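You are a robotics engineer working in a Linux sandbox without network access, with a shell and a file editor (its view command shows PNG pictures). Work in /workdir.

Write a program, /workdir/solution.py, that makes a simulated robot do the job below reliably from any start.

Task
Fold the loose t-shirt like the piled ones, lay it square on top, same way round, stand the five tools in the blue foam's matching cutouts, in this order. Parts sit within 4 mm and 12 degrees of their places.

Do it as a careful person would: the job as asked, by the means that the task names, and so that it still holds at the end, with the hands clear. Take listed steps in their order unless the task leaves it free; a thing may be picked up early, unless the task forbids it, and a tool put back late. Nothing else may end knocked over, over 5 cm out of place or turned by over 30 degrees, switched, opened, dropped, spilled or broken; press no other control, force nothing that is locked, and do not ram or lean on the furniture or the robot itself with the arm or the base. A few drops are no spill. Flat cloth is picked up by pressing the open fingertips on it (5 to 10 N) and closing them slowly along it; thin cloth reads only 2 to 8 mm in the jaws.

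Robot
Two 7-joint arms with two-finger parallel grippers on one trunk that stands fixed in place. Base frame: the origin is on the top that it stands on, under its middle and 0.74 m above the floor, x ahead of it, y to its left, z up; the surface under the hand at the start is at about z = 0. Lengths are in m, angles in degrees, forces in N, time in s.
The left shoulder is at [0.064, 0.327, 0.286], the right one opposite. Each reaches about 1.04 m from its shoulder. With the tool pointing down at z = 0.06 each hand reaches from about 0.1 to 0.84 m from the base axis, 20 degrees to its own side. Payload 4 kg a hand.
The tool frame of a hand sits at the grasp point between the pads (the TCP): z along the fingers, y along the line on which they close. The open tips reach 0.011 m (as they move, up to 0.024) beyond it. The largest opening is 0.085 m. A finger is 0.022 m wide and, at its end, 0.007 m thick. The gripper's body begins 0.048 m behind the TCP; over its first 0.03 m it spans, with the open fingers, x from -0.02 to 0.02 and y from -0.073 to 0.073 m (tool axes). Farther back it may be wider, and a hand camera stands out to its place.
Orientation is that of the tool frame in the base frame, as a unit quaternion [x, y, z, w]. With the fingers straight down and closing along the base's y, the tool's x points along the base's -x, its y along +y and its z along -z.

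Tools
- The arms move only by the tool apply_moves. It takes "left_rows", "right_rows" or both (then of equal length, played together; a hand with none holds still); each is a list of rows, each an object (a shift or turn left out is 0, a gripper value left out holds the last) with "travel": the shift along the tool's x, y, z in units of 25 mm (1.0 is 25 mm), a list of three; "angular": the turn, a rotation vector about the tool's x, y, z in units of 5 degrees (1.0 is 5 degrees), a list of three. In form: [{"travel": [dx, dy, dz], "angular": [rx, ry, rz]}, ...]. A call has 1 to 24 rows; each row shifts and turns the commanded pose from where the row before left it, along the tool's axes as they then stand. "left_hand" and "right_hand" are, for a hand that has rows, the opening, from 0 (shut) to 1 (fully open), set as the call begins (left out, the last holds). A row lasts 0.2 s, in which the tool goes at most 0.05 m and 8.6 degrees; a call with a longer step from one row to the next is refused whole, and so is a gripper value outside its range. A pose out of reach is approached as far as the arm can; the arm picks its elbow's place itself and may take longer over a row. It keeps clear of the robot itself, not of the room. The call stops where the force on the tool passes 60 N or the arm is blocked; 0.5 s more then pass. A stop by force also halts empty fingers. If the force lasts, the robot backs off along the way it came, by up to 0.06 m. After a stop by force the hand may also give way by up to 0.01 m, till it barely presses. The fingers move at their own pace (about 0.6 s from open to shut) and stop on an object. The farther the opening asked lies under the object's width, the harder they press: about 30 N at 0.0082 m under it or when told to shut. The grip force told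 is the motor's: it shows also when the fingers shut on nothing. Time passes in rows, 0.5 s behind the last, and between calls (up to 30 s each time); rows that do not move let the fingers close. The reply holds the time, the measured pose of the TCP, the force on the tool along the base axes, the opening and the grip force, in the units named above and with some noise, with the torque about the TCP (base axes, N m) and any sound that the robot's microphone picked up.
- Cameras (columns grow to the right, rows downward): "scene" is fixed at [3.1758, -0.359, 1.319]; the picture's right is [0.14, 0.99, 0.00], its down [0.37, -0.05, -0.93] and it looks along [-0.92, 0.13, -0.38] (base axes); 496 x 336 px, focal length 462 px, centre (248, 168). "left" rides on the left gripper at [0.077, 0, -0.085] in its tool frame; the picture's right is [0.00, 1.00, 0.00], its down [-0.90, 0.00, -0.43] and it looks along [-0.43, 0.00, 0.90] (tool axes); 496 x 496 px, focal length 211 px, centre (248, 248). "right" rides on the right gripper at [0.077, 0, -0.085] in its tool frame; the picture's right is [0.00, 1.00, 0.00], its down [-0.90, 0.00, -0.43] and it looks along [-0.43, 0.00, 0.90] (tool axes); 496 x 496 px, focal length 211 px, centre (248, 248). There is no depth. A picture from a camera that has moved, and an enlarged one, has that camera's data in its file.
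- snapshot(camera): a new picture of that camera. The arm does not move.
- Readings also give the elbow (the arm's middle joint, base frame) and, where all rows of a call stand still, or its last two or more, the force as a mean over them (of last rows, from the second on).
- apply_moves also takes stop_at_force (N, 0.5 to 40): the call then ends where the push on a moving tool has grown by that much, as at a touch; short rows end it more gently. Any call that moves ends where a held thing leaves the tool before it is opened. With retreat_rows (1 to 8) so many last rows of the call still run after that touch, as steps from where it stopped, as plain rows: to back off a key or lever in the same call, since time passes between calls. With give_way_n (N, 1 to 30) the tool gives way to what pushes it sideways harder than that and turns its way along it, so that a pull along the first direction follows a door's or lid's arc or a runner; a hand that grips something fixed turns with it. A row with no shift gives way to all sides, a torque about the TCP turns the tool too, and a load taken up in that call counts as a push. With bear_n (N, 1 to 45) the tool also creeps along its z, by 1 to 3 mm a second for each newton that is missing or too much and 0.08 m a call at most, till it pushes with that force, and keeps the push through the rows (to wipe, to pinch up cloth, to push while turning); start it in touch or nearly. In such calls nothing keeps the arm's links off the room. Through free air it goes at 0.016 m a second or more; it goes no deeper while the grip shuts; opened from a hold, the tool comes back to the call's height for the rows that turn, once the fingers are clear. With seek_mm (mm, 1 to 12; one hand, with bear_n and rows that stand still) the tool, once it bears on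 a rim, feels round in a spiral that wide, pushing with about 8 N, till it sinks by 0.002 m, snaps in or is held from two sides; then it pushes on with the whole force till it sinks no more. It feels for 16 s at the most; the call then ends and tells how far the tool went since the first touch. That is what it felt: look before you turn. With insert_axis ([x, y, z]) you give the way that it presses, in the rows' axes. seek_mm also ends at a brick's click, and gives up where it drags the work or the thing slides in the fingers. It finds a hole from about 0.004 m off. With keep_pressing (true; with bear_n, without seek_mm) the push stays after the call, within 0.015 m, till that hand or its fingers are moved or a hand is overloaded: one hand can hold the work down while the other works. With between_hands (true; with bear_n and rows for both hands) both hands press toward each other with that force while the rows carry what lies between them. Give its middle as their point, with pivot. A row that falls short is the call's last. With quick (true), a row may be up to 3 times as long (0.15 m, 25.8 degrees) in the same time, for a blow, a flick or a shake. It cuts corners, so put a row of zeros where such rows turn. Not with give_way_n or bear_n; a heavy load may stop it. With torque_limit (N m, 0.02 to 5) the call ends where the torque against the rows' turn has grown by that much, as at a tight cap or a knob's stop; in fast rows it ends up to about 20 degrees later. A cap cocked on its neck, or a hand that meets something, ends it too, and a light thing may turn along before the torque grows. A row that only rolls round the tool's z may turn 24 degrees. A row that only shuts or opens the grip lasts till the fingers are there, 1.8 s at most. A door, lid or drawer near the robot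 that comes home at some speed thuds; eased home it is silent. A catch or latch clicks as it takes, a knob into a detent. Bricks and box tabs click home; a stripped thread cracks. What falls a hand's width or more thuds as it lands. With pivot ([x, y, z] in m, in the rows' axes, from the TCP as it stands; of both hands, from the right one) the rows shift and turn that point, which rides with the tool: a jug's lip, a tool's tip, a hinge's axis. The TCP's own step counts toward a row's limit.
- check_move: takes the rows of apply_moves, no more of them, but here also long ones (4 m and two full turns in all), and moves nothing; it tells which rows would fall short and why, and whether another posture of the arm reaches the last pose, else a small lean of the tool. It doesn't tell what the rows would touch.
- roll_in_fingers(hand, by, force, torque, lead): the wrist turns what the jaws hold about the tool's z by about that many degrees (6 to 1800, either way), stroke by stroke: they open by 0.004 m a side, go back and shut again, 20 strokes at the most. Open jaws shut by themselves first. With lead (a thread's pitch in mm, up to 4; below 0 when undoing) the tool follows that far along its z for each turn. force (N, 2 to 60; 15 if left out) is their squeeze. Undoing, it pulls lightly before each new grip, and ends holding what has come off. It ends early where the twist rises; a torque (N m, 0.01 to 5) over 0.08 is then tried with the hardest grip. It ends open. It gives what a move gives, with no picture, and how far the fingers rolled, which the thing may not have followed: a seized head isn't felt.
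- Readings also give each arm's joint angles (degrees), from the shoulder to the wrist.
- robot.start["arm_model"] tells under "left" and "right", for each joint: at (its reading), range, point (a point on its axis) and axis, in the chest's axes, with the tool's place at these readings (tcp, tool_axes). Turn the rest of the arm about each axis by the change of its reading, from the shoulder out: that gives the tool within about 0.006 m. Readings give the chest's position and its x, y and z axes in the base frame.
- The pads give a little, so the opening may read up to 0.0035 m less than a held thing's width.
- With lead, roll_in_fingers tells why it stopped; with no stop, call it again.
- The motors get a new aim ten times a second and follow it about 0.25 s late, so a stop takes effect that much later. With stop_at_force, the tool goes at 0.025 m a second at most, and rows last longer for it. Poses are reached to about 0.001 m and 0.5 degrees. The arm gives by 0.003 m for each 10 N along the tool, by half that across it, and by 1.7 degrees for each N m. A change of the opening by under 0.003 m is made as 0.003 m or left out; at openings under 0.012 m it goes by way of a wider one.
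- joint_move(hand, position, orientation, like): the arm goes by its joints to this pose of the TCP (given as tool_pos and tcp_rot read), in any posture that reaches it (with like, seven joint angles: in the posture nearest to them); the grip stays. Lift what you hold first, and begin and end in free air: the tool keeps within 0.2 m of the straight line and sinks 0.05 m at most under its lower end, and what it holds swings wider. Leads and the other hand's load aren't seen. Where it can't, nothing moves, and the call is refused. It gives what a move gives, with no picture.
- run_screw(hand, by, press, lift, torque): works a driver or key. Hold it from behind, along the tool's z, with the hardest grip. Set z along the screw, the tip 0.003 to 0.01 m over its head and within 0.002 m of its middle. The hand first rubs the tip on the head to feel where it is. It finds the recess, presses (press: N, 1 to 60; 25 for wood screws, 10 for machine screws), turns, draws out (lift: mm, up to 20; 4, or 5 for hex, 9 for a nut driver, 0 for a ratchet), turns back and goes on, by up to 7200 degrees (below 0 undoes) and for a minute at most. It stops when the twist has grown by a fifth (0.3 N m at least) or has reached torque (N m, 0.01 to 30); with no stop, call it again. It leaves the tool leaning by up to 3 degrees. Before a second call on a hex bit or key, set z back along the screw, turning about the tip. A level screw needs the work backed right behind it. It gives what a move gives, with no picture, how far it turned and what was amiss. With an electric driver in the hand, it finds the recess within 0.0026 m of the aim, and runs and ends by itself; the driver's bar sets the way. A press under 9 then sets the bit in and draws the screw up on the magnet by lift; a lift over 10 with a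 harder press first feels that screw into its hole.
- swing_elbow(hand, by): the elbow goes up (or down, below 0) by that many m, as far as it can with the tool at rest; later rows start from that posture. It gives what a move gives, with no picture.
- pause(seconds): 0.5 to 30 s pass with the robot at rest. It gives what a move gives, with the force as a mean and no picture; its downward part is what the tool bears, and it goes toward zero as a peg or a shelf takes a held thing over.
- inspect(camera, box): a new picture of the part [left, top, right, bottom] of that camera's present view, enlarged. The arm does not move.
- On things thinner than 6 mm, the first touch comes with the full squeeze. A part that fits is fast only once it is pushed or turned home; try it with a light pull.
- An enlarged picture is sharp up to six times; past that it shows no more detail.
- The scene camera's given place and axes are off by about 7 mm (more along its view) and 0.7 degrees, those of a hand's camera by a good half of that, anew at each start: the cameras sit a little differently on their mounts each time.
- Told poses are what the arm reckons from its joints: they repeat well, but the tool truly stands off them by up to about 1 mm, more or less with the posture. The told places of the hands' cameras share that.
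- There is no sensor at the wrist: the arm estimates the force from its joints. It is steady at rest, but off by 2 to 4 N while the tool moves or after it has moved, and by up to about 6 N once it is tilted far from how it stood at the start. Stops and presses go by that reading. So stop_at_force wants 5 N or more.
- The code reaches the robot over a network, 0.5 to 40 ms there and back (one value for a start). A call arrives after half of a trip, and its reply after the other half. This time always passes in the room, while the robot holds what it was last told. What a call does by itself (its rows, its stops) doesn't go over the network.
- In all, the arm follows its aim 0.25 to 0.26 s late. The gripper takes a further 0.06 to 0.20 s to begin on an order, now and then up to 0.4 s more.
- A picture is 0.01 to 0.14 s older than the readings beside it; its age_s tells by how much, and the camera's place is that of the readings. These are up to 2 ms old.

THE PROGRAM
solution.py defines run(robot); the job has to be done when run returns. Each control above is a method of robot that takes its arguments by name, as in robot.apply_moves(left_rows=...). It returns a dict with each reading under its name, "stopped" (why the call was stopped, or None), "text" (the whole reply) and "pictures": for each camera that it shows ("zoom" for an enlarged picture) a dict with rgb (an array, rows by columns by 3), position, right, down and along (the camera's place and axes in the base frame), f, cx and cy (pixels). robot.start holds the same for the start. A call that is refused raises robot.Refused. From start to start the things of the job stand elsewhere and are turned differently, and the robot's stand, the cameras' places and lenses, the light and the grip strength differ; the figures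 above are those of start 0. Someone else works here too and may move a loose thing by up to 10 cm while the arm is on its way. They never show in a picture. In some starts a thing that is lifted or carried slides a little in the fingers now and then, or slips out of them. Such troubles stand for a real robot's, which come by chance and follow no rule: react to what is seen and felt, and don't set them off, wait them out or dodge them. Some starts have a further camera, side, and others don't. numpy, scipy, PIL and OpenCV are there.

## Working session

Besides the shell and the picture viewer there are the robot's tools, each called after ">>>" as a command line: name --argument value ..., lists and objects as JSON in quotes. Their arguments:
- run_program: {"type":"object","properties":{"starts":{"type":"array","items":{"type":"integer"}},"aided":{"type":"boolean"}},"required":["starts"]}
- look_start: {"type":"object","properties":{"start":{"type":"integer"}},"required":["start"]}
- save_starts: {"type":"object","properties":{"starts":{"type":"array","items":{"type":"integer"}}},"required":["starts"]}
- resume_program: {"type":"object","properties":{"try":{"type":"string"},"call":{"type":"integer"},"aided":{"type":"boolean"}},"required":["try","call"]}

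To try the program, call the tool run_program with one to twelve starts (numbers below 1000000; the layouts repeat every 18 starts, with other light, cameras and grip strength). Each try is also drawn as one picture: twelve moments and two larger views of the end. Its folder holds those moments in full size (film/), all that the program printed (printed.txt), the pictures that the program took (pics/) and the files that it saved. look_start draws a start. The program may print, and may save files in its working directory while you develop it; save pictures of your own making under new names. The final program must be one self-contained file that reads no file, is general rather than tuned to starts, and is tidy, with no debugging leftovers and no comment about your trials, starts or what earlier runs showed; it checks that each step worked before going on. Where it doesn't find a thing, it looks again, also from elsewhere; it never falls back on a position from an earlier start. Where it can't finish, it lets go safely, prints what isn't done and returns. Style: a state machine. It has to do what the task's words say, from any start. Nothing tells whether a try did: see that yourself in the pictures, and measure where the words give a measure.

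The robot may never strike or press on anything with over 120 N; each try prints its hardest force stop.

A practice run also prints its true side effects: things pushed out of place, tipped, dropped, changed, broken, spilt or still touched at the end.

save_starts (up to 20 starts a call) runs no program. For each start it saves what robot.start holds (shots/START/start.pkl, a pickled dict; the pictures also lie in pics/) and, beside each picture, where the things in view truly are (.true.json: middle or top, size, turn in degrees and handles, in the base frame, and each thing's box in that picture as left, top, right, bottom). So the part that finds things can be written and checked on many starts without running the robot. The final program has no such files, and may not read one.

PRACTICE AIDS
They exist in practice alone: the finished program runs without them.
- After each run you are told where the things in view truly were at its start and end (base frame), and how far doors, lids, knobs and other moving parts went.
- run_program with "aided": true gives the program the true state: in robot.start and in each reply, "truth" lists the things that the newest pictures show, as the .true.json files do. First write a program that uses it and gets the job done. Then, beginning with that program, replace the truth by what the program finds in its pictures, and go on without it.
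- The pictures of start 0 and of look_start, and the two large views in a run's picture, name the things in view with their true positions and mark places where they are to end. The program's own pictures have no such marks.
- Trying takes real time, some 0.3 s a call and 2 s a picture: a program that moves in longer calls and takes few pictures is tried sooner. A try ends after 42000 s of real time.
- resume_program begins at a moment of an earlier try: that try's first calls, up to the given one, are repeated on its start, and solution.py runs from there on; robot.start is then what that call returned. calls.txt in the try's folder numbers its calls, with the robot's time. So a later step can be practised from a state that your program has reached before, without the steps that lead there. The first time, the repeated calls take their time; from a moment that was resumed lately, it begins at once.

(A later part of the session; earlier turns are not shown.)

```bash
cd /workdir; cat fin/i_fold.py; cat fin/j_job.py
```

```text
# ----------------------------------------------------------------------------------- folding

SHIRT_LENGTH = 0.654        # from the hem to the collar's tips, less what the fold takes
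HEM_GRIP_WIDTH, SHOULDER_GRIP_WIDTH = 0.429, 0.37
HALF_FOLD_LENGTH = 0.369
HALVE_RISE = 0.01           # of the left shoulder over the right one: it lengthens the side that is folded first
SIDE_LINE = 0.138           # from the shirt's middle to the line by which it is hung for the side folds
FOLD_GRIP, FOLD_STRETCH = 0.028, 0.012
FOLD_LEAN = 30              # the right hand has to lean this much over the pile, so it takes the fold leaning
LOST_GAP, WEAK_SQUEEZE = 0.0012, 12

# Ways of the fingertips in the drapes. SPREAD: (x, z, share of the sag that a bunched corner is given).
SPREAD_UP = [(0.38, 0.49, 0.7), (0.275, 0.705, 1)]
SPREAD_DOWN = [(0.285, 0.675, 1), (0.485, 0.55, 1), (0.605, 0.37, 1), (0.5, 0.25, 1), (0.6, 0.13, 0.7), (0.54, 0.05, 0)]
HALVE_UP = [(0.32, 0.4), (0.212, 0.68)]
HEM_DOWN, HEM_DRAG = (0.205, 0.595), (0.356, 0.576)     # the table stills the hem; dragged, it can't roll under
HALVE_DOWN = [(0.465, 0.485), (0.605, 0.285), (0.42, 0.125)]
PILE_OUT = [(-0.11, 0.41), (-0.04, 0.335), (0.2, 0.31)]     # (across the pile, z)
PILE_BACK = [(-0.117, 0.054)]
PATS = [vec(0.165, 0.115), vec(0.12, 0.125), vec(0.165, -0.115)]        # in the pile's frame


def pair(middle, across, width, z, facings, step=LONG_STEP, rise=0.0):
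    """Poses of both hands on a line; the left one lies toward the heading across, and is higher by rise."""
    half = (width * heading(across) + rise * Z) / 2
    return {hand: Pose(at_height(middle, z) + SIDE[hand] * half, facing, step=step)
            for hand, facing in zip(HANDS, facings)}


def leaning(poses, tilt, yaw):
    """The poses, with the right hand tilted against the heading yaw, and across it as its reach calls for."""
    tip = poses['right'].tip + 0.011 * np.sin(np.radians(tilt)) * Z
    extra = block(range(-30, 31), range(-35, 36), (0,))
    leans = (extra + tilt * X) @ turn(Z * (yaw + 180)).T
    toll = 20 * arm_angles('right', tip, leans)[3] + np.linalg.norm(extra * (2, 1, 0), axis=1)
    return {**poses, 'right': replace(poses['right'], tip=tip, lean=leans[np.argmin(toll)])}


class Folding:
    """The three drapes that fold the shirt."""

    def __init__(self, scene):
        self.scene, self.rig = scene, scene.rig
        self.holds = False
        self.length = None          # of the halved shirt
        self.hem_depth = 0.09       # how far under the collar's tips the hem of the halved shirt lies

    def pinch(self, places, facings, opening, force, tilt=0):
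        """Takes up the cloth at a place for each hand; gives the middle between the grips, and their distance."""
        def poses(z, step):
            return leaning({hand: Pose(at_height(places[hand], z), facing, step=step)
                            for hand, facing in zip(HANDS, facings)}, tilt, facings[0])

        goals = poses(0.16, LONG_STEP)
        for hand in sorted(HANDS, key=lambda h: -apart(goals[h].tip, self.rig.tip(OTHER[h]))):
            self.rig.travel(hand, goals[hand])
        low = 0.008 + fingertip_reach(opening) - TCP_TO_TIP
        self.rig.move(poses(0.06, LONG_STEP), poses(low, 0.025), fingers=opening)
        if any(self.scene.shirt.has_moved(self.rig.view(hand), places[hand]) for hand in HANDS):
            raise Setback('the shirt has moved')
        self.rig.stay(HANDS, rows=5, bear_n=force)
        self.rig.stay(HANDS, fingers=0, bear_n=force)
        for _ in range(3):
            weak = [hand for hand in HANDS if self.rig.squeeze(hand) < WEAK_SQUEEZE]
            if weak:
                self.rig.stay(weak, fingers=0.0125)
                self.rig.stay(weak, fingers=0)
        self.holds = True
        self.check_hold()
        tips = [self.rig.tip(hand) for hand in HANDS]
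        return at_height(np.mean(tips, axis=0), 0), apart(*tips)

    def check_hold(self):
        if min(self.rig.gap(hand) for hand in HANDS) < LOST_GAP:
            raise Setback('the shirt is not in both hands')

    def drape(self, *legs, settle=0):
        self.rig.move(*legs, settle=settle)
        self.check_hold()

    def let_go(self, opening=0.04):
        self.rig.stay(HANDS, fingers=opening)
        self.holds = False
        self.rig.move({hand: Pose(self.rig.tip(hand) + 0.12 * Z) for hand in HANDS})

    def put_down(self):
        """Lowers whatever of the shirt is held onto the table."""
        tips = {hand: self.rig.tip(hand) for hand in HANDS}
        middle, height = np.mean(list(tips.values()), axis=0), min(tip[2] for tip in tips.values())
        if height > 0.1:
            shift = vec(0.45, 0.05) - middle if height > 0.2 else 0 * Z
            with suppress(Setback):
                self.rig.move({hand: Pose(at_height(tip + shift, 0.06), step=0.035) for hand, tip in tips.items()})
        self.let_go()

    def spread(self):
        """Hangs the shirt by its hem and lays its shoulders down flat, with the rest in pleats behind them."""
        shirt = self.scene.look_at_shirt(vec(0.44, 0.26))
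        corners, yaw = shirt.hem_corners()
        if not 0.3 < apart(*corners.values()) < 0.48 or abs(yaw) > 35:
            raise Setback('the hem is not in view')
        sag = {hand: 0.055 * (shirt.roughness(corners[hand]) > 0.19) for hand in HANDS}
        places = {hand: corners[hand] - turn(Z * yaw) @ vec(0.02, 0.012 * SIDE[hand]) for hand in HANDS}
        middle, width = self.pinch(places, (yaw, yaw), 0.042, 7)

        def legs(way, step):
            return [{hand: Pose(vec(x, 0.01 + SIDE[hand] * HEM_GRIP_WIDTH / 2, z - share * sag[hand]), 0, step=step)
                     for hand in HANDS} for x, z, share in way]

        self.drape(pair(middle, yaw + 90, width + 0.015, 0.06, (yaw, yaw)))
        self.drape(pair(vec(0.48, 0.11), 90, 0.41, 0.28, (0, 0)), *legs(SPREAD_UP, LONG_STEP), settle=2)
        self.drape(*legs(SPREAD_DOWN, 0.04))
        self.let_go(WIDE_OPEN)

    def halve(self):
        """Hangs the shirt by its shoulders, lays its lower half down and the upper half back over it."""
        collar, yaw = self.scene.look_at_shirt(vec(0.4, 0.0)).collar(0.006)
        depth = neckline(SHOULDER_GRIP_WIDTH / 2) + 0.02
        places = {hand: collar + turn(Z * yaw) @ vec(depth, SIDE[hand] * SHOULDER_GRIP_WIDTH / 2) for hand in HANDS}
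        middle, width = self.pinch(places, (yaw - 180, yaw + 180), 0.042, 7)
        facings, y = (-180, 180), -0.015

        def legs(way, step):
            return [pair(vec(x, y), 90, width, z, facings, step, HALVE_RISE) for x, z in way]

        self.drape(pair(middle + 0.02 * X, yaw + 90, width, 0.15, facings), *legs(HALVE_UP, LONG_STEP), settle=2)
        self.drape(*legs([HEM_DOWN], 0.035), settle=2)
        self.drape(*legs([HEM_DRAG], 0.028), *legs(HALVE_DOWN, 0.042))
        lower = Cloth([self.rig.view(hand) for hand in HANDS], vec(0.35, y), 0.003)
        left, right = (lower.span(vec(0, y + side * SIDE_LINE), X)[0] for side in (1, -1))
        skew = np.clip(np.degrees((right - left) / (2 * SIDE_LINE)), -3.5, 3.5)
        tips = (left + right) / 2 - (2 * HALF_FOLD_LENGTH - SHIRT_LENGTH)
        end = np.clip(tips + depth - 0.007, 0.255, 0.33)
        self.drape(pair(vec(end, y), 90 + skew, width, 0.012, facings, 0.04))
        self.let_go()
        collar, yaw = self.look_at_half()
        self.hem_depth = (vec(right, y - SIDE_LINE) - collar) @ heading(yaw)

    def look_at_half(self):
        """The halved shirt's collar and the heading from there to its stripe; notes its length."""
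        shirt = self.scene.look_at_shirt(vec(0.4, -0.015))
        collar, stripes = shirt.collar(0.012)[0], shirt.stripes()
        if not stripes:
            raise Setback('the halved shirt does not lie flat')
        yaw = (angle_of(stripes[0].centre - collar) + wrap(stripes[0].yaw + 90, 180)) / 2
        self.length = shirt.span(collar, heading(yaw))[1]
        return collar, yaw

    def lay_on_pile(self):
        """Hangs the halved shirt by a line beside its middle and drapes it on the pile, sides underneath."""
        collar, yaw = self.look_at_half()
        line = collar - SIDE_LINE * heading(yaw + 90)
        shoulder, fold = self.scene.shirt.span(line, heading(yaw))
        near, far = max(shoulder + 0.018, self.hem_depth + 0.014), fold - FOLD_GRIP
        places = {'left': line + near * heading(yaw), 'right': line + far * heading(yaw)}
        pile = self.scene.pile
        middle, width = self.pinch(places, (yaw, yaw + 175), 0.06, 10, FOLD_LEAN)
        target = pile.centre + ((near + far - self.length) / 2 + 0.001) * heading(pile.yaw)

        def line_at(place, turned, z, step=0.045):
            poses = pair(place, turned + 180, width + FOLD_STRETCH, z, (turned, turned + 175), step)
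            return leaning(poses, FOLD_LEAN, turned)

        def over_pile(across, z):
            return line_at(target + across * heading(pile.yaw + 90), pile.yaw, z, 0.04)

        self.drape(line_at(middle, yaw, 0.1), line_at(middle + 0.04 * Y, -45, 0.27),
                   line_at(vec(0.36, 0.04), pile.yaw, 0.45), line_at(vec(0.3, 0.17), pile.yaw, 0.59))
        self.drape(over_pile(-0.13, 0.59), settle=2)
        for way in (PILE_OUT, PILE_BACK):
            self.drape(*(over_pile(across, z) for across, z in way))
        self.scene.shirt, self.scene.pile_top = None, 0.09
        self.let_go(0.034)
        self.rig.move({'right': Pose(vec(0.42, 0.1, 0.25), 60)}, {'right': ASIDE['right']})

    def pat(self):
        """Presses the corners of the folded end flat: the cloth rolls there rather than creases."""
        pile = self.scene.pile
        for spot in PATS:
            place = pile.centre + turn(Z * pile.yaw) @ spot

            def at(z, step=LONG_STEP):
                return {'left': Pose(at_height(place, z), handy('left', place, pile.yaw + 90), 0 * Z, step)}

            self.rig.move(at(0.125), fingers=0)
            self.rig.move(at(0.11), at(0.058, 0.02))
            self.rig.stay(['left'], rows=3, bear_n=12)
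            self.rig.move(at(0.11, 0.015), at(0.125))

    def check(self):
        """Whether the folded shirt lies square on the pile, by its length, its outline and its stripe."""
        if abs(self.length - FOLDED_LENGTH) > 0.025:
            raise Setback('the folded shirt is not as long as those on the pile')
        pile = self.scene.pile
        packet = Cloth([self.scene.look('left', pile.centre, 0.34, 0)], pile.centre, 0.06)
        beyond = (abs(pile.local(packet.outline)) - (FOLDED_LENGTH / 2, FOLDED_WIDTH / 2)).max(axis=1)
        centred = any(abs(pile.local(stripe.centre) - (STRIPE_ON_PILE, 0)).max() < 0.025 for stripe in packet.stripes())
        if np.percentile(beyond, 95) > 0.015 or beyond.max() > 0.03 or not centred:
            raise Setback('the shirt does not lie square on the pile')


# ----------------------------------------------------------------------------- state machine

class Job:
    """Each state is a method that begins by looking and raises Setback if it did not work; then it is tried again."""

    # state: (tries, next state, next state once the tries are used up, what is then left undone)
    STATES = {
        'calibrate': (3, 'survey', 'retire', 'the whole job'),
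        'survey': (2, 'park_tools', 'retire', 'the whole job'),
        'park_tools': (12, 'clear_foam', 'stand_tools', 'folding the shirt'),
        'clear_foam': (3, 'spread', 'return_foam', 'folding the shirt'),
        'spread': (4, 'halve', 'return_foam', 'folding the shirt'),
        'halve': (3, 'fetch_pile', 'return_foam', 'folding the shirt'),
        'fetch_pile': (3, 'lay_on_pile', 'return_pile', 'laying the shirt on the pile'),
        'lay_on_pile': (3, 'pat_fold', 'return_pile', 'laying the shirt on the pile'),
        'pat_fold': (2, 'check_fold', 'check_fold', 'pressing the fold flat'),
        'check_fold': (1, 'return_pile', 'return_pile', 'laying the shirt square'),
        'return_pile': (3, 'return_foam', 'return_foam', 'putting the pile back'),
        'return_foam': (3, 'stand_tools', 'stand_tools', 'putting the foam back'),
        'stand_tools': (16, 'retire', 'retire', 'standing all tools in the foam'),
        'retire': (2, None, None, 'drawing the hands back'),
    }

    def __init__(self, robot):
        self.rig = Rig(robot)
        self.scene = Scene(self.rig)
        self.tools, self.folding = ToolWork(self.scene), Folding(self.scene)
        self.foam_home = self.pile_home = None
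        self.queue = list(TOOLS)

    def run(self):
        state, failures, undone = 'calibrate', 0, []
        while state:
            tries, after_success, after_failure, task = self.STATES[state]
            try:
                getattr(self, state)()
                state, failures = after_success, 0
            except Setback as setback:
                print(f'{state}: {setback}')
                self.let_go()
                failures += 1
                if failures == tries:
                    undone.append(task)
                    state, failures = after_failure, 0
        print('Not done: ' + '; '.join(undone) if undone else 'Done.')

    def let_go(self):
        """Puts down what the hands hold, and lifts them clear."""
        with suppress(Setback):
            if self.tools.grasp:
                self.tools.put_aside()
            if self.folding.holds:
                self.folding.put_down()
        for hand in HANDS:
            with suppress(Setback):
                if self.rig.tip(hand)[2] < SAFE_HEIGHT - 0.015:
                    self.rig.stay([hand], fingers=self.rig.gap(hand) + 0.008)
                    self.rig.rise([hand])

    def calibrate(self):
        for hand in HANDS:
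            self.rig.travel(hand, ASIDE[hand])
            self.rig.view(hand)
        for hand in HANDS:
            self.scene.calibrate(hand)

    def survey(self):
        self.scene.look_at_foam('right')
        self.scene.survey_tools()
        self.scene.look_at_pile()
        self.scene.look_at_shirt(vec(0.44, 0.26))

    def park_tools(self):
        def order(tool):
            sighting = self.scene.sightings.get(tool.name)
            return (0, sighting.centre[1]) if sighting and sighting.centre[1] < 0.15 else (1, -TOOLS.index(tool))

        for tool in sorted(TOOLS, key=order):
            if not self.tools.is_parked(tool):
                self.tools.park(tool)

    def clear_foam(self):
        self.foam_home = self.foam_home or self.scene.look_at_foam('right').outline
        self.tools.drag_foam(replace(self.foam_home, centre=vec(0.115, -0.115), yaw=90))

    def spread(self):
        self.folding.spread()

    def halve(self):
        self.folding.halve()

    def fetch_pile(self):
        """Slides the pile beside the shirt, turned so that both hands reach along its side."""
        self.pile_home = self.pile_home or replace(self.scene.look_at_pile())
        edge = min(self.scene.shirt.outline[:, 1].max(), 0.28)
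        goal = replace(self.pile_home, centre=vec(0.425, max(0.475, edge + 0.21)), yaw=-87)
        slide_pile(self.scene, goal, (0.013, 0.013, 4.5), (-0.08, 0.67, edge, 1.05))

    def lay_on_pile(self):
        self.folding.lay_on_pile()

    def pat_fold(self):
        self.folding.pat()

    def check_fold(self):
        self.folding.check()

    def return_pile(self):
        if self.pile_home:
            slide_pile(self.scene, self.pile_home, (0.014, 0.014, 6), (-0.1, 0.67, 0.1, 1.05))

    def return_foam(self):
        if self.foam_home:
            self.tools.drag_foam(self.foam_home)

    def stand_tools(self):
        """A tool that gives trouble goes to the end of the queue. At last all are looked at once more."""
        for tool in list(self.queue):
            self.queue.append(self.queue.pop(0))
            if not self.tools.is_seated(tool):
                self.tools.insert(tool)
        for tool in TOOLS:
            self.tools.check_seat(tool)

    def retire(self):
        for hand in HANDS:
            self.rig.withdraw(hand)


def run(robot):
    Job(robot).run()
```

>>> run_program --starts '[5004,5005,5006,5007,5008,5009,5010,5011,5012,5013,5014,5015]'

```text
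start 5004: the program ran to its end; ended at 772 s after 481 calls; force stops 0; side effects: none; picture: runs/028_start5004/film.png
truly, at the start (base frame, m): crew t-shirt middle [0.321, 0.264, 0.014], its own corners (two of the hem, then the upper outer ends) [[0.545, 0.089, 0.002], [0.534, 0.462, 0.002], [0.201, 0.527, 0.009], [0.228, 0.046, 0.002]], the middle of its top edge [0.18, 0.267, 0.002], 43% lying open; earplug jar middle [0.512, -0.211, 0.029], turned -73.0 degrees; pocket tape middle [0.372, -0.279, 0.017], turned -153.0 degrees; pocket level middle [0.533, 0.0, 0.017], turned -116.0 degrees; lockout padlock middle [0.523, 0.572, 0.038], turned -47.0 degrees; penlight middle [0.568, 0.453, 0.036], turned -56.0 degrees; tool foam middle [0.31, -0.105, 0.011], turned 90.0 degrees; folded crew t-shirt middle [0.273, 0.726, 0.029], turned 94.0 degrees
truly, at the end (base frame, m): crew t-shirt middle [0.299, 0.733, 0.052], its own corners (two of the hem, then the upper outer ends) [[0.162, 0.687, 0.043], [0.181, 0.81, 0.048], [0.261, 0.702, 0.049], [0.307, 0.666, 0.06]], the middle of its top edge [0.125, 0.739, 0.041], 29% lying open; earplug jar middle [0.276, -0.158, 0.037], turned -48.0 degrees; pocket tape middle [0.279, -0.058, 0.025], turned -90.0 degrees; pocket level middle [0.355, -0.067, 0.025], turned -90.0 degrees; lockout padlock middle [0.356, -0.162, 0.046], turned -90.0 degrees; penlight middle [0.318, -0.115, 0.044], turned -80.0 degrees; folded crew t-shirt middle [0.288, 0.733, 0.029], turned 90.0 degrees; folded crew t-shirt middle [0.275, 0.738, 0.009], turned 88.0 degrees; tool foam middle [0.31, -0.104, 0.011], turned 90.0 degrees
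Done.

start 5005: the program ran to its end; ended at 757 s after 470 calls; force stops 0; side effects: none; picture: runs/028_start5005/film.png
truly, at the start (base frame, m): crew t-shirt middle [0.29, 0.254, 0.014], its own corners (two of the hem, then the upper outer ends) [[0.511, 0.074, 0.002], [0.508, 0.447, 0.002], [0.176, 0.519, 0.009], [0.19, 0.04, 0.002]], the middle of its top edge [0.15, 0.26, 0.002], 43% lying open; earplug jar middle [0.517, 0.015, 0.029], turned 106.0 degrees; pocket tape middle [0.437, -0.173, 0.017], turned -29.0 degrees; pocket level middle [0.53, -0.127, 0.017], turned 63.0 degrees; lockout padlock middle [0.52, 0.694, 0.038], turned 84.0 degrees; penlight middle [0.449, 0.565, 0.036], turned -87.0 degrees; tool foam middle [0.31, -0.105, 0.011], turned 90.0 degrees
truly, at the end (base frame, m): crew t-shirt middle [0.199, 0.754, 0.05], its own corners (two of the hem, then the upper outer ends) [[0.088, 0.677, 0.043], [0.085, 0.74, 0.05], [0.152, 0.688, 0.04], [0.129, 0.78, 0.056]], the middle of its top edge [0.019, 0.7, 0.042], 30% lying open; earplug jar middle [0.274, -0.159, 0.037], turned 77.0 degrees; pocket tape middle [0.278, -0.06, 0.025], turned 89.0 degrees; pocket level middle [0.354, -0.072, 0.025], turned 89.0 degrees; lockout padlock middle [0.352, -0.167, 0.046], turned -90.0 degrees; penlight middle [0.315, -0.117, 0.044], turned -128.0 degrees; folded crew t-shirt middle [0.183, 0.748, 0.029], turned 108.0 degrees; folded crew t-shirt middle [0.175, 0.75, 0.009], turned 106.0 degrees; tool foam middle [0.309, -0.106, 0.011], turned 90.0 degrees
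Done.

start 5006: the program ran to its end; ended at 743 s after 461 calls; force stops 0; side effects: none; picture: runs/028_start5006/film.png
truly, at the start (base frame, m): crew t-shirt middle [0.338, 0.243, 0.014], its own corners (two of the hem, then the upper outer ends) [[0.576, 0.086, 0.002], [0.536, 0.457, 0.002], [0.199, 0.496, 0.009], [0.261, 0.02, 0.002]], the middle of its top edge [0.198, 0.236, 0.002], 42% lying open; earplug jar middle [0.432, 0.041, 0.029], turned -61.0 degrees; pocket tape middle [0.505, -0.123, 0.017], turned -89.0 degrees; pocket level middle [0.526, -0.241, 0.017], turned 159.0 degrees; lockout padlock middle [0.531, 0.742, 0.038], turned 140.0 degrees; penlight middle [0.559, 0.681, 0.036], turned -115.0 degrees; tool foam middle [0.31, -0.105, 0.011], turned 90.0 degrees; folded crew t-shirt middle [0.283, 0.768, 0.029], turned 89.0 degrees; folded crew t-shirt middle [0.277, 0.778, 0.009], turned 86.0 degrees
truly, at the end (base frame, m): crew t-shirt middle [0.297, 0.763, 0.049], its own corners (two of the hem, then the upper outer ends) [[0.155, 0.721, 0.041], [0.194, 0.789, 0.043], [0.246, 0.708, 0.04], [0.227, 0.807, 0.053]], the middle of its top edge [0.11, 0.777, 0.041], 30% lying open; earplug jar middle [0.274, -0.161, 0.037], turned -118.0 degrees; pocket tape middle [0.276, -0.061, 0.025], turned -91.0 degrees; pocket level middle [0.352, -0.07, 0.025], turned -90.0 degrees; lockout padlock middle [0.353, -0.166, 0.046], turned 90.0 degrees; penlight middle [0.315, -0.118, 0.044], turned 160.0 degrees; folded crew t-shirt middle [0.278, 0.765, 0.029], turned 88.0 degrees; tool foam middle [0.308, -0.105, 0.011], turned 90.0 degrees
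Done.

start 5007: the program ran to its end; ended at 749 s after 472 calls; force stops 0; side effects: none; picture: runs/028_start5007/film.png
truly, at the start (base frame, m): crew t-shirt middle [0.305, 0.265, 0.014], its own corners (two of the hem, then the upper outer ends) [[0.529, 0.09, 0.002], [0.519, 0.462, 0.002], [0.186, 0.528, 0.009], [0.21, 0.049, 0.002]], the middle of its top edge [0.165, 0.269, 0.002], 43% lying open; earplug jar middle [0.505, -0.004, 0.029], turned -124.0 degrees; pocket tape middle [0.441, -0.139, 0.017], turned -144.0 degrees; pocket level middle [0.491, -0.251, 0.017], turned -78.0 degrees; lockout padlock middle [0.526, 0.75, 0.038], turned 37.0 degrees; penlight middle [0.554, 0.56, 0.036], turned -159.0 degrees; tool foam middle [0.31, -0.105, 0.011], turned 90.0 degrees
truly, at the end (base frame, m): crew t-shirt middle [0.269, 0.726, 0.049], its own corners (two of the hem, then the upper outer ends) [[0.122, 0.66, 0.041], [0.152, 0.742, 0.041], [0.213, 0.675, 0.04], [0.201, 0.768, 0.049]], the middle of its top edge [0.088, 0.71, 0.042], 30% lying open; earplug jar middle [0.276, -0.16, 0.037], turned -124.0 degrees; pocket tape middle [0.278, -0.059, 0.025], turned -89.0 degrees; pocket level middle [0.356, -0.07, 0.025], turned 90.0 degrees; lockout padlock middle [0.356, -0.164, 0.046], turned -90.0 degrees; penlight middle [0.318, -0.117, 0.044], turned 166.0 degrees; folded crew t-shirt middle [0.255, 0.725, 0.029], turned 94.0 degrees; tool foam middle [0.31, -0.105, 0.011], turned 90.0 degrees
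Done.

start 5008: the program ran to its end; ended at 764 s after 461 calls; force stops 0; side effects: none; picture: runs/028_start5008/film.png
truly, at the start (base frame, m): crew t-shirt middle [0.334, 0.236, 0.014], its own corners (two of the hem, then the upper outer ends) [[0.556, 0.059, 0.002], [0.55, 0.432, 0.002], [0.218, 0.501, 0.009], [0.237, 0.022, 0.002]], the middle of its top edge [0.194, 0.242, 0.002], 43% lying open; earplug jar middle [0.51, -0.178, 0.029], turned -92.0 degrees; pocket tape middle [0.521, 0.01, 0.017], turned 177.0 degrees; pocket level middle [0.471, -0.103, 0.017], turned 10.0 degrees; lockout padlock middle [0.549, 0.55, 0.038], turned -110.0 degrees; penlight middle [0.516, 0.757, 0.036], turned -87.0 degrees; tool foam middle [0.31, -0.105, 0.011], turned 90.0 degrees
truly, at the end (base frame, m): crew t-shirt middle [0.261, 0.723, 0.051], its own corners (two of the hem, then the upper outer ends) [[0.13, 0.735, 0.044], [0.151, 0.786, 0.041], [0.196, 0.694, 0.04], [0.244, 0.633, 0.048]], the middle of its top edge [0.086, 0.787, 0.042], 30% lying open; earplug jar middle [0.277, -0.16, 0.037], turned -71.0 degrees; pocket tape middle [0.28, -0.06, 0.025], turned -89.0 degrees; pocket level middle [0.358, -0.069, 0.025], turned 90.0 degrees; lockout padlock middle [0.356, -0.164, 0.046], turned 90.0 degrees; penlight middle [0.318, -0.116, 0.044], turned -140.0 degrees; folded crew t-shirt middle [0.247, 0.73, 0.029], turned 75.0 degrees; folded crew t-shirt middle [0.241, 0.736, 0.009], turned 74.0 degrees; tool foam middle [0.312, -0.105, 0.011], turned 90.0 degrees
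Done.

start 5009: the program ran to its end; ended at 146 s after 123 calls; force stops 0; side effects: none; picture: runs/028_start5009/film.png
truly, at the start (base frame, m): crew t-shirt middle [0.321, 0.264, 0.014], its own corners (two of the hem, then the upper outer ends) [[0.545, 0.089, 0.002], [0.534, 0.462, 0.002], [0.201, 0.527, 0.009], [0.228, 0.047, 0.002]], the middle of its top edge [0.18, 0.267, 0.002], 43% lying open; earplug jar middle [0.509, 0.046, 0.029], turned 165.0 degrees; pocket tape middle [0.434, -0.096, 0.017], turned 10.0 degrees; pocket level middle [0.535, -0.142, 0.017], turned -92.0 degrees; lockout padlock middle [0.512, 0.694, 0.038], turned 173.0 degrees; penlight middle [0.484, 0.744, 0.036], turned 33.0 degrees; tool foam middle [0.31, -0.105, 0.011], turned 90.0 degrees
truly, at the end (base frame, m): crew t-shirt middle [0.321, 0.264, 0.014], its own corners (two of the hem, then the upper outer ends) [[0.545, 0.089, 0.002], [0.534, 0.462, 0.002], [0.201, 0.527, 0.009], [0.228, 0.047, 0.002]], the middle of its top edge [0.18, 0.267, 0.002], 43% lying open; earplug jar middle [0.509, 0.046, 0.029], turned 165.0 degrees; pocket tape middle [0.434, -0.096, 0.017], turned 10.0 degrees; pocket level middle [0.535, -0.142, 0.017], turned -92.0 degrees; lockout padlock middle [0.512, 0.694, 0.038], turned 173.0 degrees; penlight middle [0.484, 0.744, 0.036], turned 33.0 degrees; folded crew t-shirt middle [0.194, 0.744, 0.029], turned 90.0 degrees; folded crew t-shirt middle [0.188, 0.752, 0.009], turned 87.0 degrees; tool foam middle [0.31, -0.105, 0.011], turned 90.0 degrees
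calibrate: the foam is not in view
calibrate: the foam is not in view
calibrate: the foam is not in view
Not done: the whole job

start 5010: the program ran to its end; ended at 1055 s after 691 calls; force stops 0; side effects: none; picture: runs/028_start5010/film.png
truly, at the start (base frame, m): crew t-shirt middle [0.312, 0.27, 0.014], its own corners (two of the hem, then the upper outer ends) [[0.533, 0.091, 0.002], [0.529, 0.464, 0.002], [0.197, 0.535, 0.009], [0.213, 0.056, 0.002]], the middle of its top edge [0.171, 0.276, 0.002], 43% lying open; earplug jar middle [0.503, 0.014, 0.029], turned 85.0 degrees; pocket tape middle [0.472, -0.236, 0.017], turned -17.0 degrees; pocket level middle [0.507, -0.106, 0.017], turned -113.0 degrees; lockout padlock middle [0.527, 0.767, 0.038], turned 115.0 degrees; penlight middle [0.503, 0.633, 0.036], turned 178.0 degrees; tool foam middle [0.31, -0.105, 0.011], turned 90.0 degrees; folded crew t-shirt middle [0.254, 0.752, 0.029], turned 85.0 degrees; folded crew t-shirt middle [0.25, 0.766, 0.009], turned 82.0 degrees
truly, at the end (base frame, m): crew t-shirt middle [0.27, 0.736, 0.05], its own corners (two of the hem, then the upper outer ends) [[0.126, 0.71, 0.048], [0.169, 0.762, 0.048], [0.203, 0.699, 0.04], [0.217, 0.794, 0.055]], the middle of its top edge [0.087, 0.772, 0.041], 30% lying open; earplug jar middle [0.274, -0.16, 0.037], turned 75.0 degrees; pocket tape middle [0.279, -0.057, 0.025], turned 89.0 degrees; pocket level middle [0.357, -0.069, 0.025], turned -91.0 degrees; lockout padlock middle [0.355, -0.163, 0.046], turned -90.0 degrees; penlight middle [0.319, -0.115, 0.044], turned -38.0 degrees; folded crew t-shirt middle [0.249, 0.734, 0.029], turned 81.0 degrees; folded crew t-shirt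 middle [0.241, 0.744, 0.009], turned 79.0 degrees; tool foam middle [0.311, -0.103, 0.011], turned 90.0 degrees
park_tools: the tape is not in the fingers
stand_tools: the penlight does not go into its cutout
stand_tools: the padlock does not go into its cutout
stand_tools: stopped in row 7 (left hand): the held thing left the tool; the commanded pose is now the measured one
stand_tools: stopped in row 6 (left hand): the held thing left the tool; the commanded pose is now the measured one
stand_tools: stopped in row 15 (right hand): the held thing left the tool; the commanded pose is now the measured one
stand_tools: the padlock does not stand in its cutout
stand_tools: stopped in row 7 (right hand): the held thing left the tool; the commanded pose is now the measured one
Done.

start 5011: the program ran to its end; ended at 149 s after 123 calls; force stops 0; side effects: none; picture: runs/028_start5011/film.png
truly, at the start (base frame, m): crew t-shirt middle [0.296, 0.257, 0.014], its own corners (two of the hem, then the upper outer ends) [[0.525, 0.089, 0.002], [0.504, 0.461, 0.002], [0.17, 0.517, 0.009], [0.207, 0.039, 0.002]], the middle of its top edge [0.155, 0.257, 0.002], 42% lying open; earplug jar middle [0.428, -0.117, 0.029], turned 90.0 degrees; pocket tape middle [0.445, -0.213, 0.017], turned 85.0 degrees; pocket level middle [0.538, -0.21, 0.017], turned 75.0 degrees; lockout padlock middle [0.491, 0.652, 0.038], turned -177.0 degrees; penlight middle [0.526, 0.58, 0.036], turned -131.0 degrees; tool foam middle [0.31, -0.105, 0.011], turned 90.0 degrees
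truly, at the end (base frame, m): crew t-shirt middle [0.296, 0.257, 0.014], its own corners (two of the hem, then the upper outer ends) [[0.525, 0.089, 0.002], [0.504, 0.461, 0.002], [0.17, 0.517, 0.009], [0.207, 0.039, 0.002]], the middle of its top edge [0.155, 0.257, 0.002], 42% lying open; earplug jar middle [0.428, -0.117, 0.029], turned 90.0 degrees; pocket tape middle [0.445, -0.213, 0.017], turned 85.0 degrees; pocket level middle [0.538, -0.21, 0.017], turned 75.0 degrees; lockout padlock middle [0.491, 0.652, 0.038], turned -177.0 degrees; penlight middle [0.526, 0.58, 0.036], turned -131.0 degrees; folded crew t-shirt middle [0.185, 0.75, 0.029], turned 80.0 degrees; folded crew t-shirt middle [0.183, 0.758, 0.009], turned 77.0 degrees; tool foam middle [0.31, -0.105, 0.011], turned 90.0 degrees
calibrate: the foam is not in view
calibrate: the foam is not in view
calibrate: the foam is not in view
Not done: the whole job

start 5012: the program ran to its end; ended at 917 s after 572 calls; force stops 0; side effects: none; picture: runs/028_start5012/film.png
truly, at the start (base frame, m): crew t-shirt middle [0.297, 0.247, 0.014], its own corners (two of the hem, then the upper outer ends) [[0.524, 0.075, 0.002], [0.509, 0.447, 0.002], [0.175, 0.509, 0.009], [0.205, 0.03, 0.002]], the middle of its top edge [0.157, 0.249, 0.002], 42% lying open; earplug jar middle [0.502, -0.027, 0.029], turned 12.0 degrees; pocket tape middle [0.494, -0.192, 0.017], turned 167.0 degrees; pocket level middle [0.502, 0.041, 0.017], turned -17.0 degrees; lockout padlock middle [0.536, 0.744, 0.038], turned 67.0 degrees; penlight middle [0.535, 0.644, 0.036], turned 132.0 degrees; tool foam middle [0.31, -0.105, 0.011], turned 90.0 degrees; folded crew t-shirt middle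 [0.224, 0.755, 0.029], turned 87.0 degrees
truly, at the end (base frame, m): crew t-shirt middle [0.227, 0.734, 0.051], its own corners (two of the hem, then the upper outer ends) [[0.099, 0.719, 0.041], [0.116, 0.782, 0.041], [0.166, 0.698, 0.04], [0.227, 0.668, 0.059]], the middle of its top edge [0.04, 0.769, 0.042], 30% lying open; earplug jar middle [0.278, -0.161, 0.037], turned -4.0 degrees; pocket tape middle [0.279, -0.06, 0.025], turned -89.0 degrees; pocket level middle [0.358, -0.07, 0.025], turned -90.0 degrees; lockout padlock middle [0.357, -0.166, 0.046], turned -90.0 degrees; penlight middle [0.319, -0.117, 0.044], turned 94.0 degrees; folded crew t-shirt middle [0.209, 0.734, 0.029], turned 81.0 degrees; folded crew t-shirt middle [0.201, 0.745, 0.009], turned 79.0 degrees; tool foam middle [0.312, -0.105, 0.011], turned 90.0 degrees
stand_tools: stopped in row 1 (right hand): the held thing left the tool; the commanded pose is now the measured one
stand_tools: the level does not stand in its cutout
stand_tools: stopped in row 15 (right hand): the held thing left the tool; the commanded pose is now the measured one
Done.

start 5013: the program ran to its end; ended at 754 s after 468 calls; force stops 0; side effects: none; picture: runs/028_start5013/film.png
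truly, at the start (base frame, m): crew t-shirt middle [0.355, 0.238, 0.014], its own corners (two of the hem, then the upper outer ends) [[0.583, 0.068, 0.002], [0.564, 0.44, 0.002], [0.23, 0.498, 0.009], [0.264, 0.02, 0.002]], the middle of its top edge [0.214, 0.239, 0.002], 43% lying open; earplug jar middle [0.466, -0.135, 0.029], turned -81.0 degrees; pocket tape middle [0.436, 0.02, 0.017], turned 53.0 degrees; pocket level middle [0.556, -0.048, 0.017], turned 32.0 degrees; lockout padlock middle [0.437, 0.489, 0.038], turned -10.0 degrees; penlight middle [0.566, 0.612, 0.036], turned -45.0 degrees; tool foam middle [0.31, -0.105, 0.011], turned 90.0 degrees
truly, at the end (base frame, m): crew t-shirt middle [0.289, 0.748, 0.051], its own corners (two of the hem, then the upper outer ends) [[0.233, 0.628, 0.058], [0.176, 0.773, 0.043], [0.239, 0.696, 0.04], [0.237, 0.773, 0.048]], the middle of its top edge [0.104, 0.729, 0.041], 30% lying open; earplug jar middle [0.274, -0.16, 0.037], turned -68.0 degrees; pocket tape middle [0.278, -0.06, 0.025], turned 90.0 degrees; pocket level middle [0.354, -0.071, 0.025], turned 90.0 degrees; lockout padlock middle [0.353, -0.165, 0.046], turned -90.0 degrees; penlight middle [0.318, -0.118, 0.044], turned -85.0 degrees; folded crew t-shirt middle [0.275, 0.753, 0.029], turned 97.0 degrees; folded crew t-shirt middle [0.265, 0.747, 0.009], turned 95.0 degrees; tool foam middle [0.31, -0.106, 0.011], turned 90.0 degrees
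Done.

start 5014: the program ran to its end; ended at 753 s after 470 calls; force stops 0; side effects: none; picture: runs/028_start5014/film.png
truly, at the start (base frame, m): crew t-shirt middle [0.321, 0.264, 0.014], its own corners (two of the hem, then the upper outer ends) [[0.545, 0.089, 0.002], [0.534, 0.462, 0.002], [0.201, 0.527, 0.009], [0.228, 0.047, 0.002]], the middle of its top edge [0.18, 0.267, 0.002], 43% lying open; earplug jar middle [0.517, -0.093, 0.029], turned 143.0 degrees; pocket tape middle [0.397, -0.273, 0.017], turned 151.0 degrees; pocket level middle [0.489, 0.001, 0.017], turned -153.0 degrees; lockout padlock middle [0.515, 0.567, 0.038], turned -92.0 degrees; penlight middle [0.533, 0.641, 0.036], turned -175.0 degrees; tool foam middle [0.31, -0.105, 0.011], turned 90.0 degrees
truly, at the end (base frame, m): earplug jar middle [0.277, -0.162, 0.037], turned -166.0 degrees; pocket tape middle [0.279, -0.061, 0.025], turned -90.0 degrees; pocket level middle [0.357, -0.071, 0.025], turned -89.0 degrees; lockout padlock middle [0.357, -0.165, 0.046], turned 90.0 degrees; penlight middle [0.32, -0.116, 0.044], turned 142.0 degrees; tool foam middle [0.312, -0.105, 0.011], turned 90.0 degrees
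park_tools: the jar is not in the fingers
check_fold: the shirt does not lie square on the pile
Not done: laying the shirt square

start 5015: the program ran to its end; ended at 716 s after 450 calls; force stops 0; side effects: none; picture: runs/028_start5015/film.png
truly, at the start (base frame, m): crew t-shirt middle [0.332, 0.271, 0.014], its own corners (two of the hem, then the upper outer ends) [[0.554, 0.094, 0.002], [0.548, 0.467, 0.002], [0.215, 0.536, 0.009], [0.235, 0.057, 0.002]], the middle of its top edge [0.191, 0.277, 0.002], 42% lying open; earplug jar middle [0.452, 0.014, 0.029], turned 139.0 degrees; pocket tape middle [0.448, -0.255, 0.017], turned 42.0 degrees; pocket level middle [0.506, -0.135, 0.017], turned -53.0 degrees; lockout padlock middle [0.549, 0.599, 0.038], turned 113.0 degrees; penlight middle [0.548, 0.783, 0.036], turned 36.0 degrees; tool foam middle [0.31, -0.105, 0.011], turned 90.0 degrees; folded crew t-shirt middle [0.301, 0.759, 0.029], turned 96.0 degrees; folded crew t-shirt middle [0.296, 0.761, 0.009], turned 93.0 degrees
truly, at the end (base frame, m): crew t-shirt middle [0.322, 0.757, 0.051], its own corners (two of the hem, then the upper outer ends) [[0.201, 0.712, 0.05], [0.196, 0.79, 0.041], [0.276, 0.707, 0.04], [0.334, 0.7, 0.054]], the middle of its top edge [0.137, 0.744, 0.041], 30% lying open; earplug jar middle [0.273, -0.162, 0.037], turned 138.0 degrees; pocket tape middle [0.277, -0.059, 0.025], turned 90.0 degrees; pocket level middle [0.353, -0.071, 0.025], turned 90.0 degrees; lockout padlock middle [0.354, -0.166, 0.046], turned -91.0 degrees; penlight middle [0.317, -0.118, 0.044], turned -18.0 degrees; folded crew t-shirt middle [0.304, 0.757, 0.029], turned 96.0 degrees; tool foam middle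 [0.309, -0.105, 0.011], turned 90.0 degrees
Done.
```

```bash
cd /workdir; ls runs/028_start5009 runs/028_start5009/pics | head -80; cat runs/028_start5009/calls.txt | cut -c1-160 | head -130; cat fin/f_scene.py
```

```text
runs/028_start5009:
calls.txt
film
film.png
pics
printed.txt
solution.py

runs/028_start5009/pics:
000_left.json
000_left.png
000_right.json
000_right.png
000_scene.json
000_scene.png
000_side.json
000_side.png
004_left.json
004_left.png
008_right.json
008_right.png
012_left.json
012_left.png
014_left.json
014_left.png
015_left.json
015_left.png
016_zoom.json
016_zoom.png
018_left.json
018_left.png
021_left.json
021_left.png
022_left.json
022_left.png
023_zoom.json
023_zoom.png
027_left.json
027_left.png
029_left.json
029_left.png
033_left.json
033_left.png
035_left.json
035_left.png
036_left.json
036_left.png
037_zoom.json
037_zoom.png
040_left.json
040_left.png
042_left.json
042_left.png
043_left.json
043_left.png
044_zoom.json
044_zoom.png
048_left.json
048_left.png
050_left.json
050_left.png
053_left.json
053_left.png
055_right.json
055_right.png
059_left.json
059_left.png
061_left.json
061_left.png
062_left.json
062_left.png
063_zoom.json
063_zoom.png
065_left.json
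065_left.png
068_left.json
068_left.png
069_left.json
069_left.png
070_zoom.json
1 9.3 s joint_move
2 10.0 s apply_moves
3 10.0 s snapshot
4 16.8 s joint_move
5 17.5 s apply_moves
6 17.5 s snapshot
7 21.6 s joint_move
8 22.3 s apply_moves
9 22.3 s snapshot
10 24.2 s apply_moves
11 24.2 s snapshot
12 24.3 s snapshot
13 24.4 s inspect
14 26.1 s apply_moves
15 26.1 s snapshot
16 27.9 s apply_moves
17 27.9 s snapshot
18 28.0 s snapshot
19 28.1 s inspect
20 32.8 s joint_move
21 33.5 s apply_moves
22 33.5 s snapshot
23 35.1 s apply_moves
24 35.2 s snapshot
25 38.3 s joint_move
26 39.0 s apply_moves
27 39.0 s snapshot
28 42.0 s apply_moves
29 42.0 s snapshot
30 42.1 s snapshot
31 42.2 s inspect
32 44.3 s apply_moves
33 44.3 s snapshot
34 46.5 s apply_moves
35 46.5 s snapshot
36 46.5 s snapshot
37 46.6 s inspect
38 53.4 s joint_move
39 54.1 s apply_moves
40 54.1 s snapshot
41 56.5 s apply_moves
42 56.5 s snapshot
43 59.4 s apply_moves
44 59.5 s snapshot
45 60.2 s apply_moves
46 60.2 s snapshot
47 65.0 s joint_move
48 65.7 s apply_moves
49 65.7 s snapshot
50 67.5 s apply_moves
51 67.5 s snapshot
52 67.6 s snapshot
53 67.7 s inspect
54 69.4 s apply_moves
55 69.4 s snapshot
56 71.2 s apply_moves
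57 71.2 s snapshot
58 71.2 s snapshot
59 71.3 s inspect
60 76.3 s joint_move
61 77.0 s apply_moves
62 77.0 s snapshot
63 78.6 s apply_moves
64 78.6 s snapshot
65 81.7 s joint_move
66 82.4 s apply_moves
67 82.5 s snapshot
68 85.4 s apply_moves
69 85.5 s snapshot
70 85.5 s snapshot
71 85.6 s inspect
72 87.7 s apply_moves
73 87.8 s snapshot
74 90.0 s apply_moves
75 90.0 s snapshot
76 90.1 s snapshot
77 90.2 s inspect
78 96.9 s joint_move
79 97.6 s apply_moves
80 97.6 s snapshot
81 99.2 s apply_moves
82 99.2 s snapshot
83 102.2 s apply_moves
84 102.2 s snapshot
85 103.0 s apply_moves
86 103.0 s snapshot
87 107.6 s joint_move
88 108.4 s apply_moves
89 108.4 s snapshot
90 110.2 s apply_moves
91 110.2 s snapshot
92 110.2 s snapshot
93 110.3 s inspect
94 112.0 s apply_moves
95 112.1 s snapshot
96 113.9 s apply_moves
97 113.9 s snapshot
98 114.0 s snapshot
99 114.0 s inspect
100 118.8 s joint_move
101 119.6 s apply_moves
102 119.6 s snapshot
103 121.9 s apply_moves
104 121.9 s snapshot
105 125.8 s joint_move
106 126.5 s apply_moves
107 126.5 s snapshot
108 128.8 s apply_moves
109 128.8 s snapshot
110 128.8 s snapshot
111 128.9 s inspect
112 131.0 s apply_moves
113 131.1 s snapshot
114 133.3 s apply_moves
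115 133.3 s snapshot
116 133.4 s snapshot
117 133.4 s inspect
118 140.1 s joint_move
119 140.8 s apply_moves
120 140.8 s snapshot
121 142.6 s apply_moves
122 142.6 s snapshot
123 145.5 s apply_moves
# ----------------------------------------------------------------------------------- looking

# Places from which the whole table can be searched, those where things mostly lie first.
STATIONS = [vec(x, y) for x, y in ((0.45, -0.24), (0.45, 0.0), (0.46, 0.56), (0.46, 0.8),
                                   (0.45, 0.28), (0.2, 0.0), (0.16, 0.63), (0.16, 0.86))]
PILE_STATIONS = [vec(0.25, 0.73), vec(0.42, 0.6), vec(0.42, 0.35)]
ROBOT_FEET = [MAST, *SHOULDER.values()]


class Scene:
    """What is known about the things on the table, and the ways of looking at them."""

    def __init__(self, rig):
        self.rig = rig
        self.foam = self.pile = self.shirt = None
        self.pile_top = PILE_TOP
        self.sightings = {}

    def obstacles(self, besides=None):
        """(shape, height) of everything known, besides one tool."""
        tools = [s.obstacle for s in self.sightings.values() if s.tool is not besides]
        others = [(self.foam.outline, FOAM_TOP), (self.pile, self.pile_top), (self.shirt, 0.06)]
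        return tools + [(shape, top) for shape, top in others if shape]

    def foam_leeway(self):
        """(shape, height) of what the foam and the tools in it may take up, should someone move it."""
        outline = self.foam.outline
        tops = [s.obstacle[1] for s in self.sightings.values() if outline.distance(s.centre) == 0]
        leeway = replace(outline, length=outline.length + 0.2, width=outline.width + 0.2, corner=0.1)
        return leeway, max([FOAM_TOP, *tops])

    def look(self, hand, place, z, facing=None, back=0.0, half=None):
        """A view with the fingertips at the height z, and by back short of the place."""
        bearing = azimuth(hand, place)
        facing = bearing if facing is None else handy(hand, place, facing, 360)
        tip = at_height(place - back * heading(facing), z)
        tip += max(0.0, 0.24 - apart(tip, SHOULDER[hand])) * heading(bearing)
        self.rig.withdraw(OTHER[hand])
        self.rig.travel(hand, Pose(tip, facing))
        return self.rig.view(hand, place, half)

    def look_at_foam(self, hand):
        """Finds the foam anew: near where it is thought to be, or else anywhere on the table."""
        known = [(self.foam.outline.centre, side) for side in (0, 60, -60)] if self.foam else []
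        for place, side in known + [(place, 0) for place in STATIONS[1::-1] + STATIONS[2:]]:
            rough = find_foam(self.look(hand, place, 0.2, azimuth(hand, place) + side, back=0.05))
            if rough and apart(rough.outline.centre, place) > 0.04:
                self.look(hand, rough.outline.centre, 0.2, back=0.05)
            foam = rough and find_foam(self.rig.view(hand, rough.outline.centre, 0.13))
            if foam and foam.whole:
                self.note_foam(foam)
                return foam
        raise Setback('the foam is not in view')

    def note_foam(self, foam):
        """Notes where the foam is. Its cutouts, seen or not, and the tools in them have gone along with it."""
        old, self.foam = self.foam or foam, foam
        turned = wrap(foam.outline.yaw - old.outline.yaw, 180)

        def moved(point):
            return foam.outline.centre + turn(Z * turned) @ (point - old.outline.centre)

        if len(foam.cutouts) < len(TOOLS):
            foam.cutouts.update({name: replace(cutout, centre=moved(cutout.centre), yaw=cutout.yaw + turned)
                                 for name, cutout in old.cutouts.items()})
        for sighting in self.sightings.values():
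            if old.outline.distance(sighting.centre) == 0:
                sighting.centre, sighting.axes = moved(sighting.centre), turn(Z * turned) @ sighting.axes

    def calibrate(self, hand):
        """Finds how the hand's camera sits on its mount, from views of the foam from all round."""
        place = self.look_at_foam(hand).outline.centre
        views = [self.look(hand, place, z, azimuth(hand, place) + side, back, 0.16)
                 for side, z, back in ((-90, 0.15, 0.05), (0, 0.22, 0.0), (90, 0.15, 0.05), (0, 0.13, 0.07))]
        foams = [find_foam(view) for view in views]
        if not all(foams):
            raise Setback('the foam is not in view')
        mount, misfit = fit_mount(views, foams)
        if misfit > 0.0015:
            raise Setback('the views of the foam disagree')
        self.rig.mount[hand] = mount

    def look_at_pile(self):
        """Finds the pile anew: near where it is thought to be, or else anywhere on its side of the table."""
        known = [(self.pile.centre, facing) for facing in (0, 60)] if self.pile else []
        for place, facing in known + [(place, 0) for place in PILE_STATIONS]:
            view = self.look('left', place, 0.34, facing)
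            with suppress(Setback):
                pile = find_pile(view, place) if self.pile_top == PILE_TOP else find_stack(view, self.pile)
                if pile:
                    self.pile = pile
                    return pile
        raise Setback('the pile is not in view')

    def look_at_shirt(self, place):
        """Looks with both hands, from the two sides of the place."""
        goals = {hand: Pose(at_height(place + 0.17 * SIDE[hand] * Y, 0.3), 0) for hand in HANDS}
        for hand in sorted(HANDS, key=lambda h: -apart(goals[h].tip, self.rig.tip(OTHER[h]))):
            self.rig.travel(hand, goals[hand])
        self.shirt = Cloth([self.rig.view(hand) for hand in HANDS], place, 0.005, self.pile)
        return self.shirt

    def spot(self, tool, view, place, radius):
        """The tool in this view, if it is within the radius of the place."""
        def rests_at(point):
            if apart(point, place) > radius or not inside(point, TABLE, -0.03):
                return []
            if min(apart(point, foot) for foot in ROBOT_FEET) < 0.12:
                return []
            under = [(self.foam.outline, FOAM_TOP), (self.pile, self.pile_top)]
            floor = max([top for shape, top in under if shape and shape.distance(point) == 0], default=0.0)
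            sunk = [(np.eye(3), FOAM_FLOOR)] if floor == FOAM_TOP else []
            return sunk + [(rest, floor) for rest in tool.rests]

        return find_tool(view, tool, rests_at)

    def survey_tools(self):
        for facing in (0, 50):
            for place in STATIONS:
                missing = [tool for tool in TOOLS if tool.name not in self.sightings]
                if not missing:
                    return
                view = self.look(nearer_hand(place), place, 0.25, facing, back=0.03, half=0.17)
                self.sightings.update({s.tool.name: s for s in (self.spot(t, view, place, 0.2) for t in missing) if s})

    def look_closely(self, rough):
        """The tool where it was roughly seen; from a second side, if the first doesn't show it."""
        hand, place = nearer_hand(rough.centre), rough.centre
        first = azimuth(hand, place) if rough.footprint.corner else rough.footprint.yaw
        for facing in (first, first + 70):
            view = self.look(hand, place, max(0.14, rough.foot[2] + 0.11), handy(hand, place, facing), 0.02, 0.08)
            found = self.spot(rough.tool, view, place, 0.035)
            if found:
                return found
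        return None

    def locate(self, tool):
        """A close sighting of the tool: where it was last, or else wherever a search finds it."""
        last = self.sightings.get(tool.name)
        found = last and self.look_closely(last)
        places = sorted(STATIONS + [last.centre], key=lambda p: apart(p, last.centre)) if last else STATIONS
        for place in places:
            if found:
                break
            rough = self.spot(tool, self.look(nearer_hand(place), place, 0.25, back=0.03, half=0.19), place, 0.25)
            found = rough and self.look_closely(rough)
        if not found:
            raise Setback(f'the {tool.name} is not in view')
        self.sightings[tool.name] = found
        return found
```

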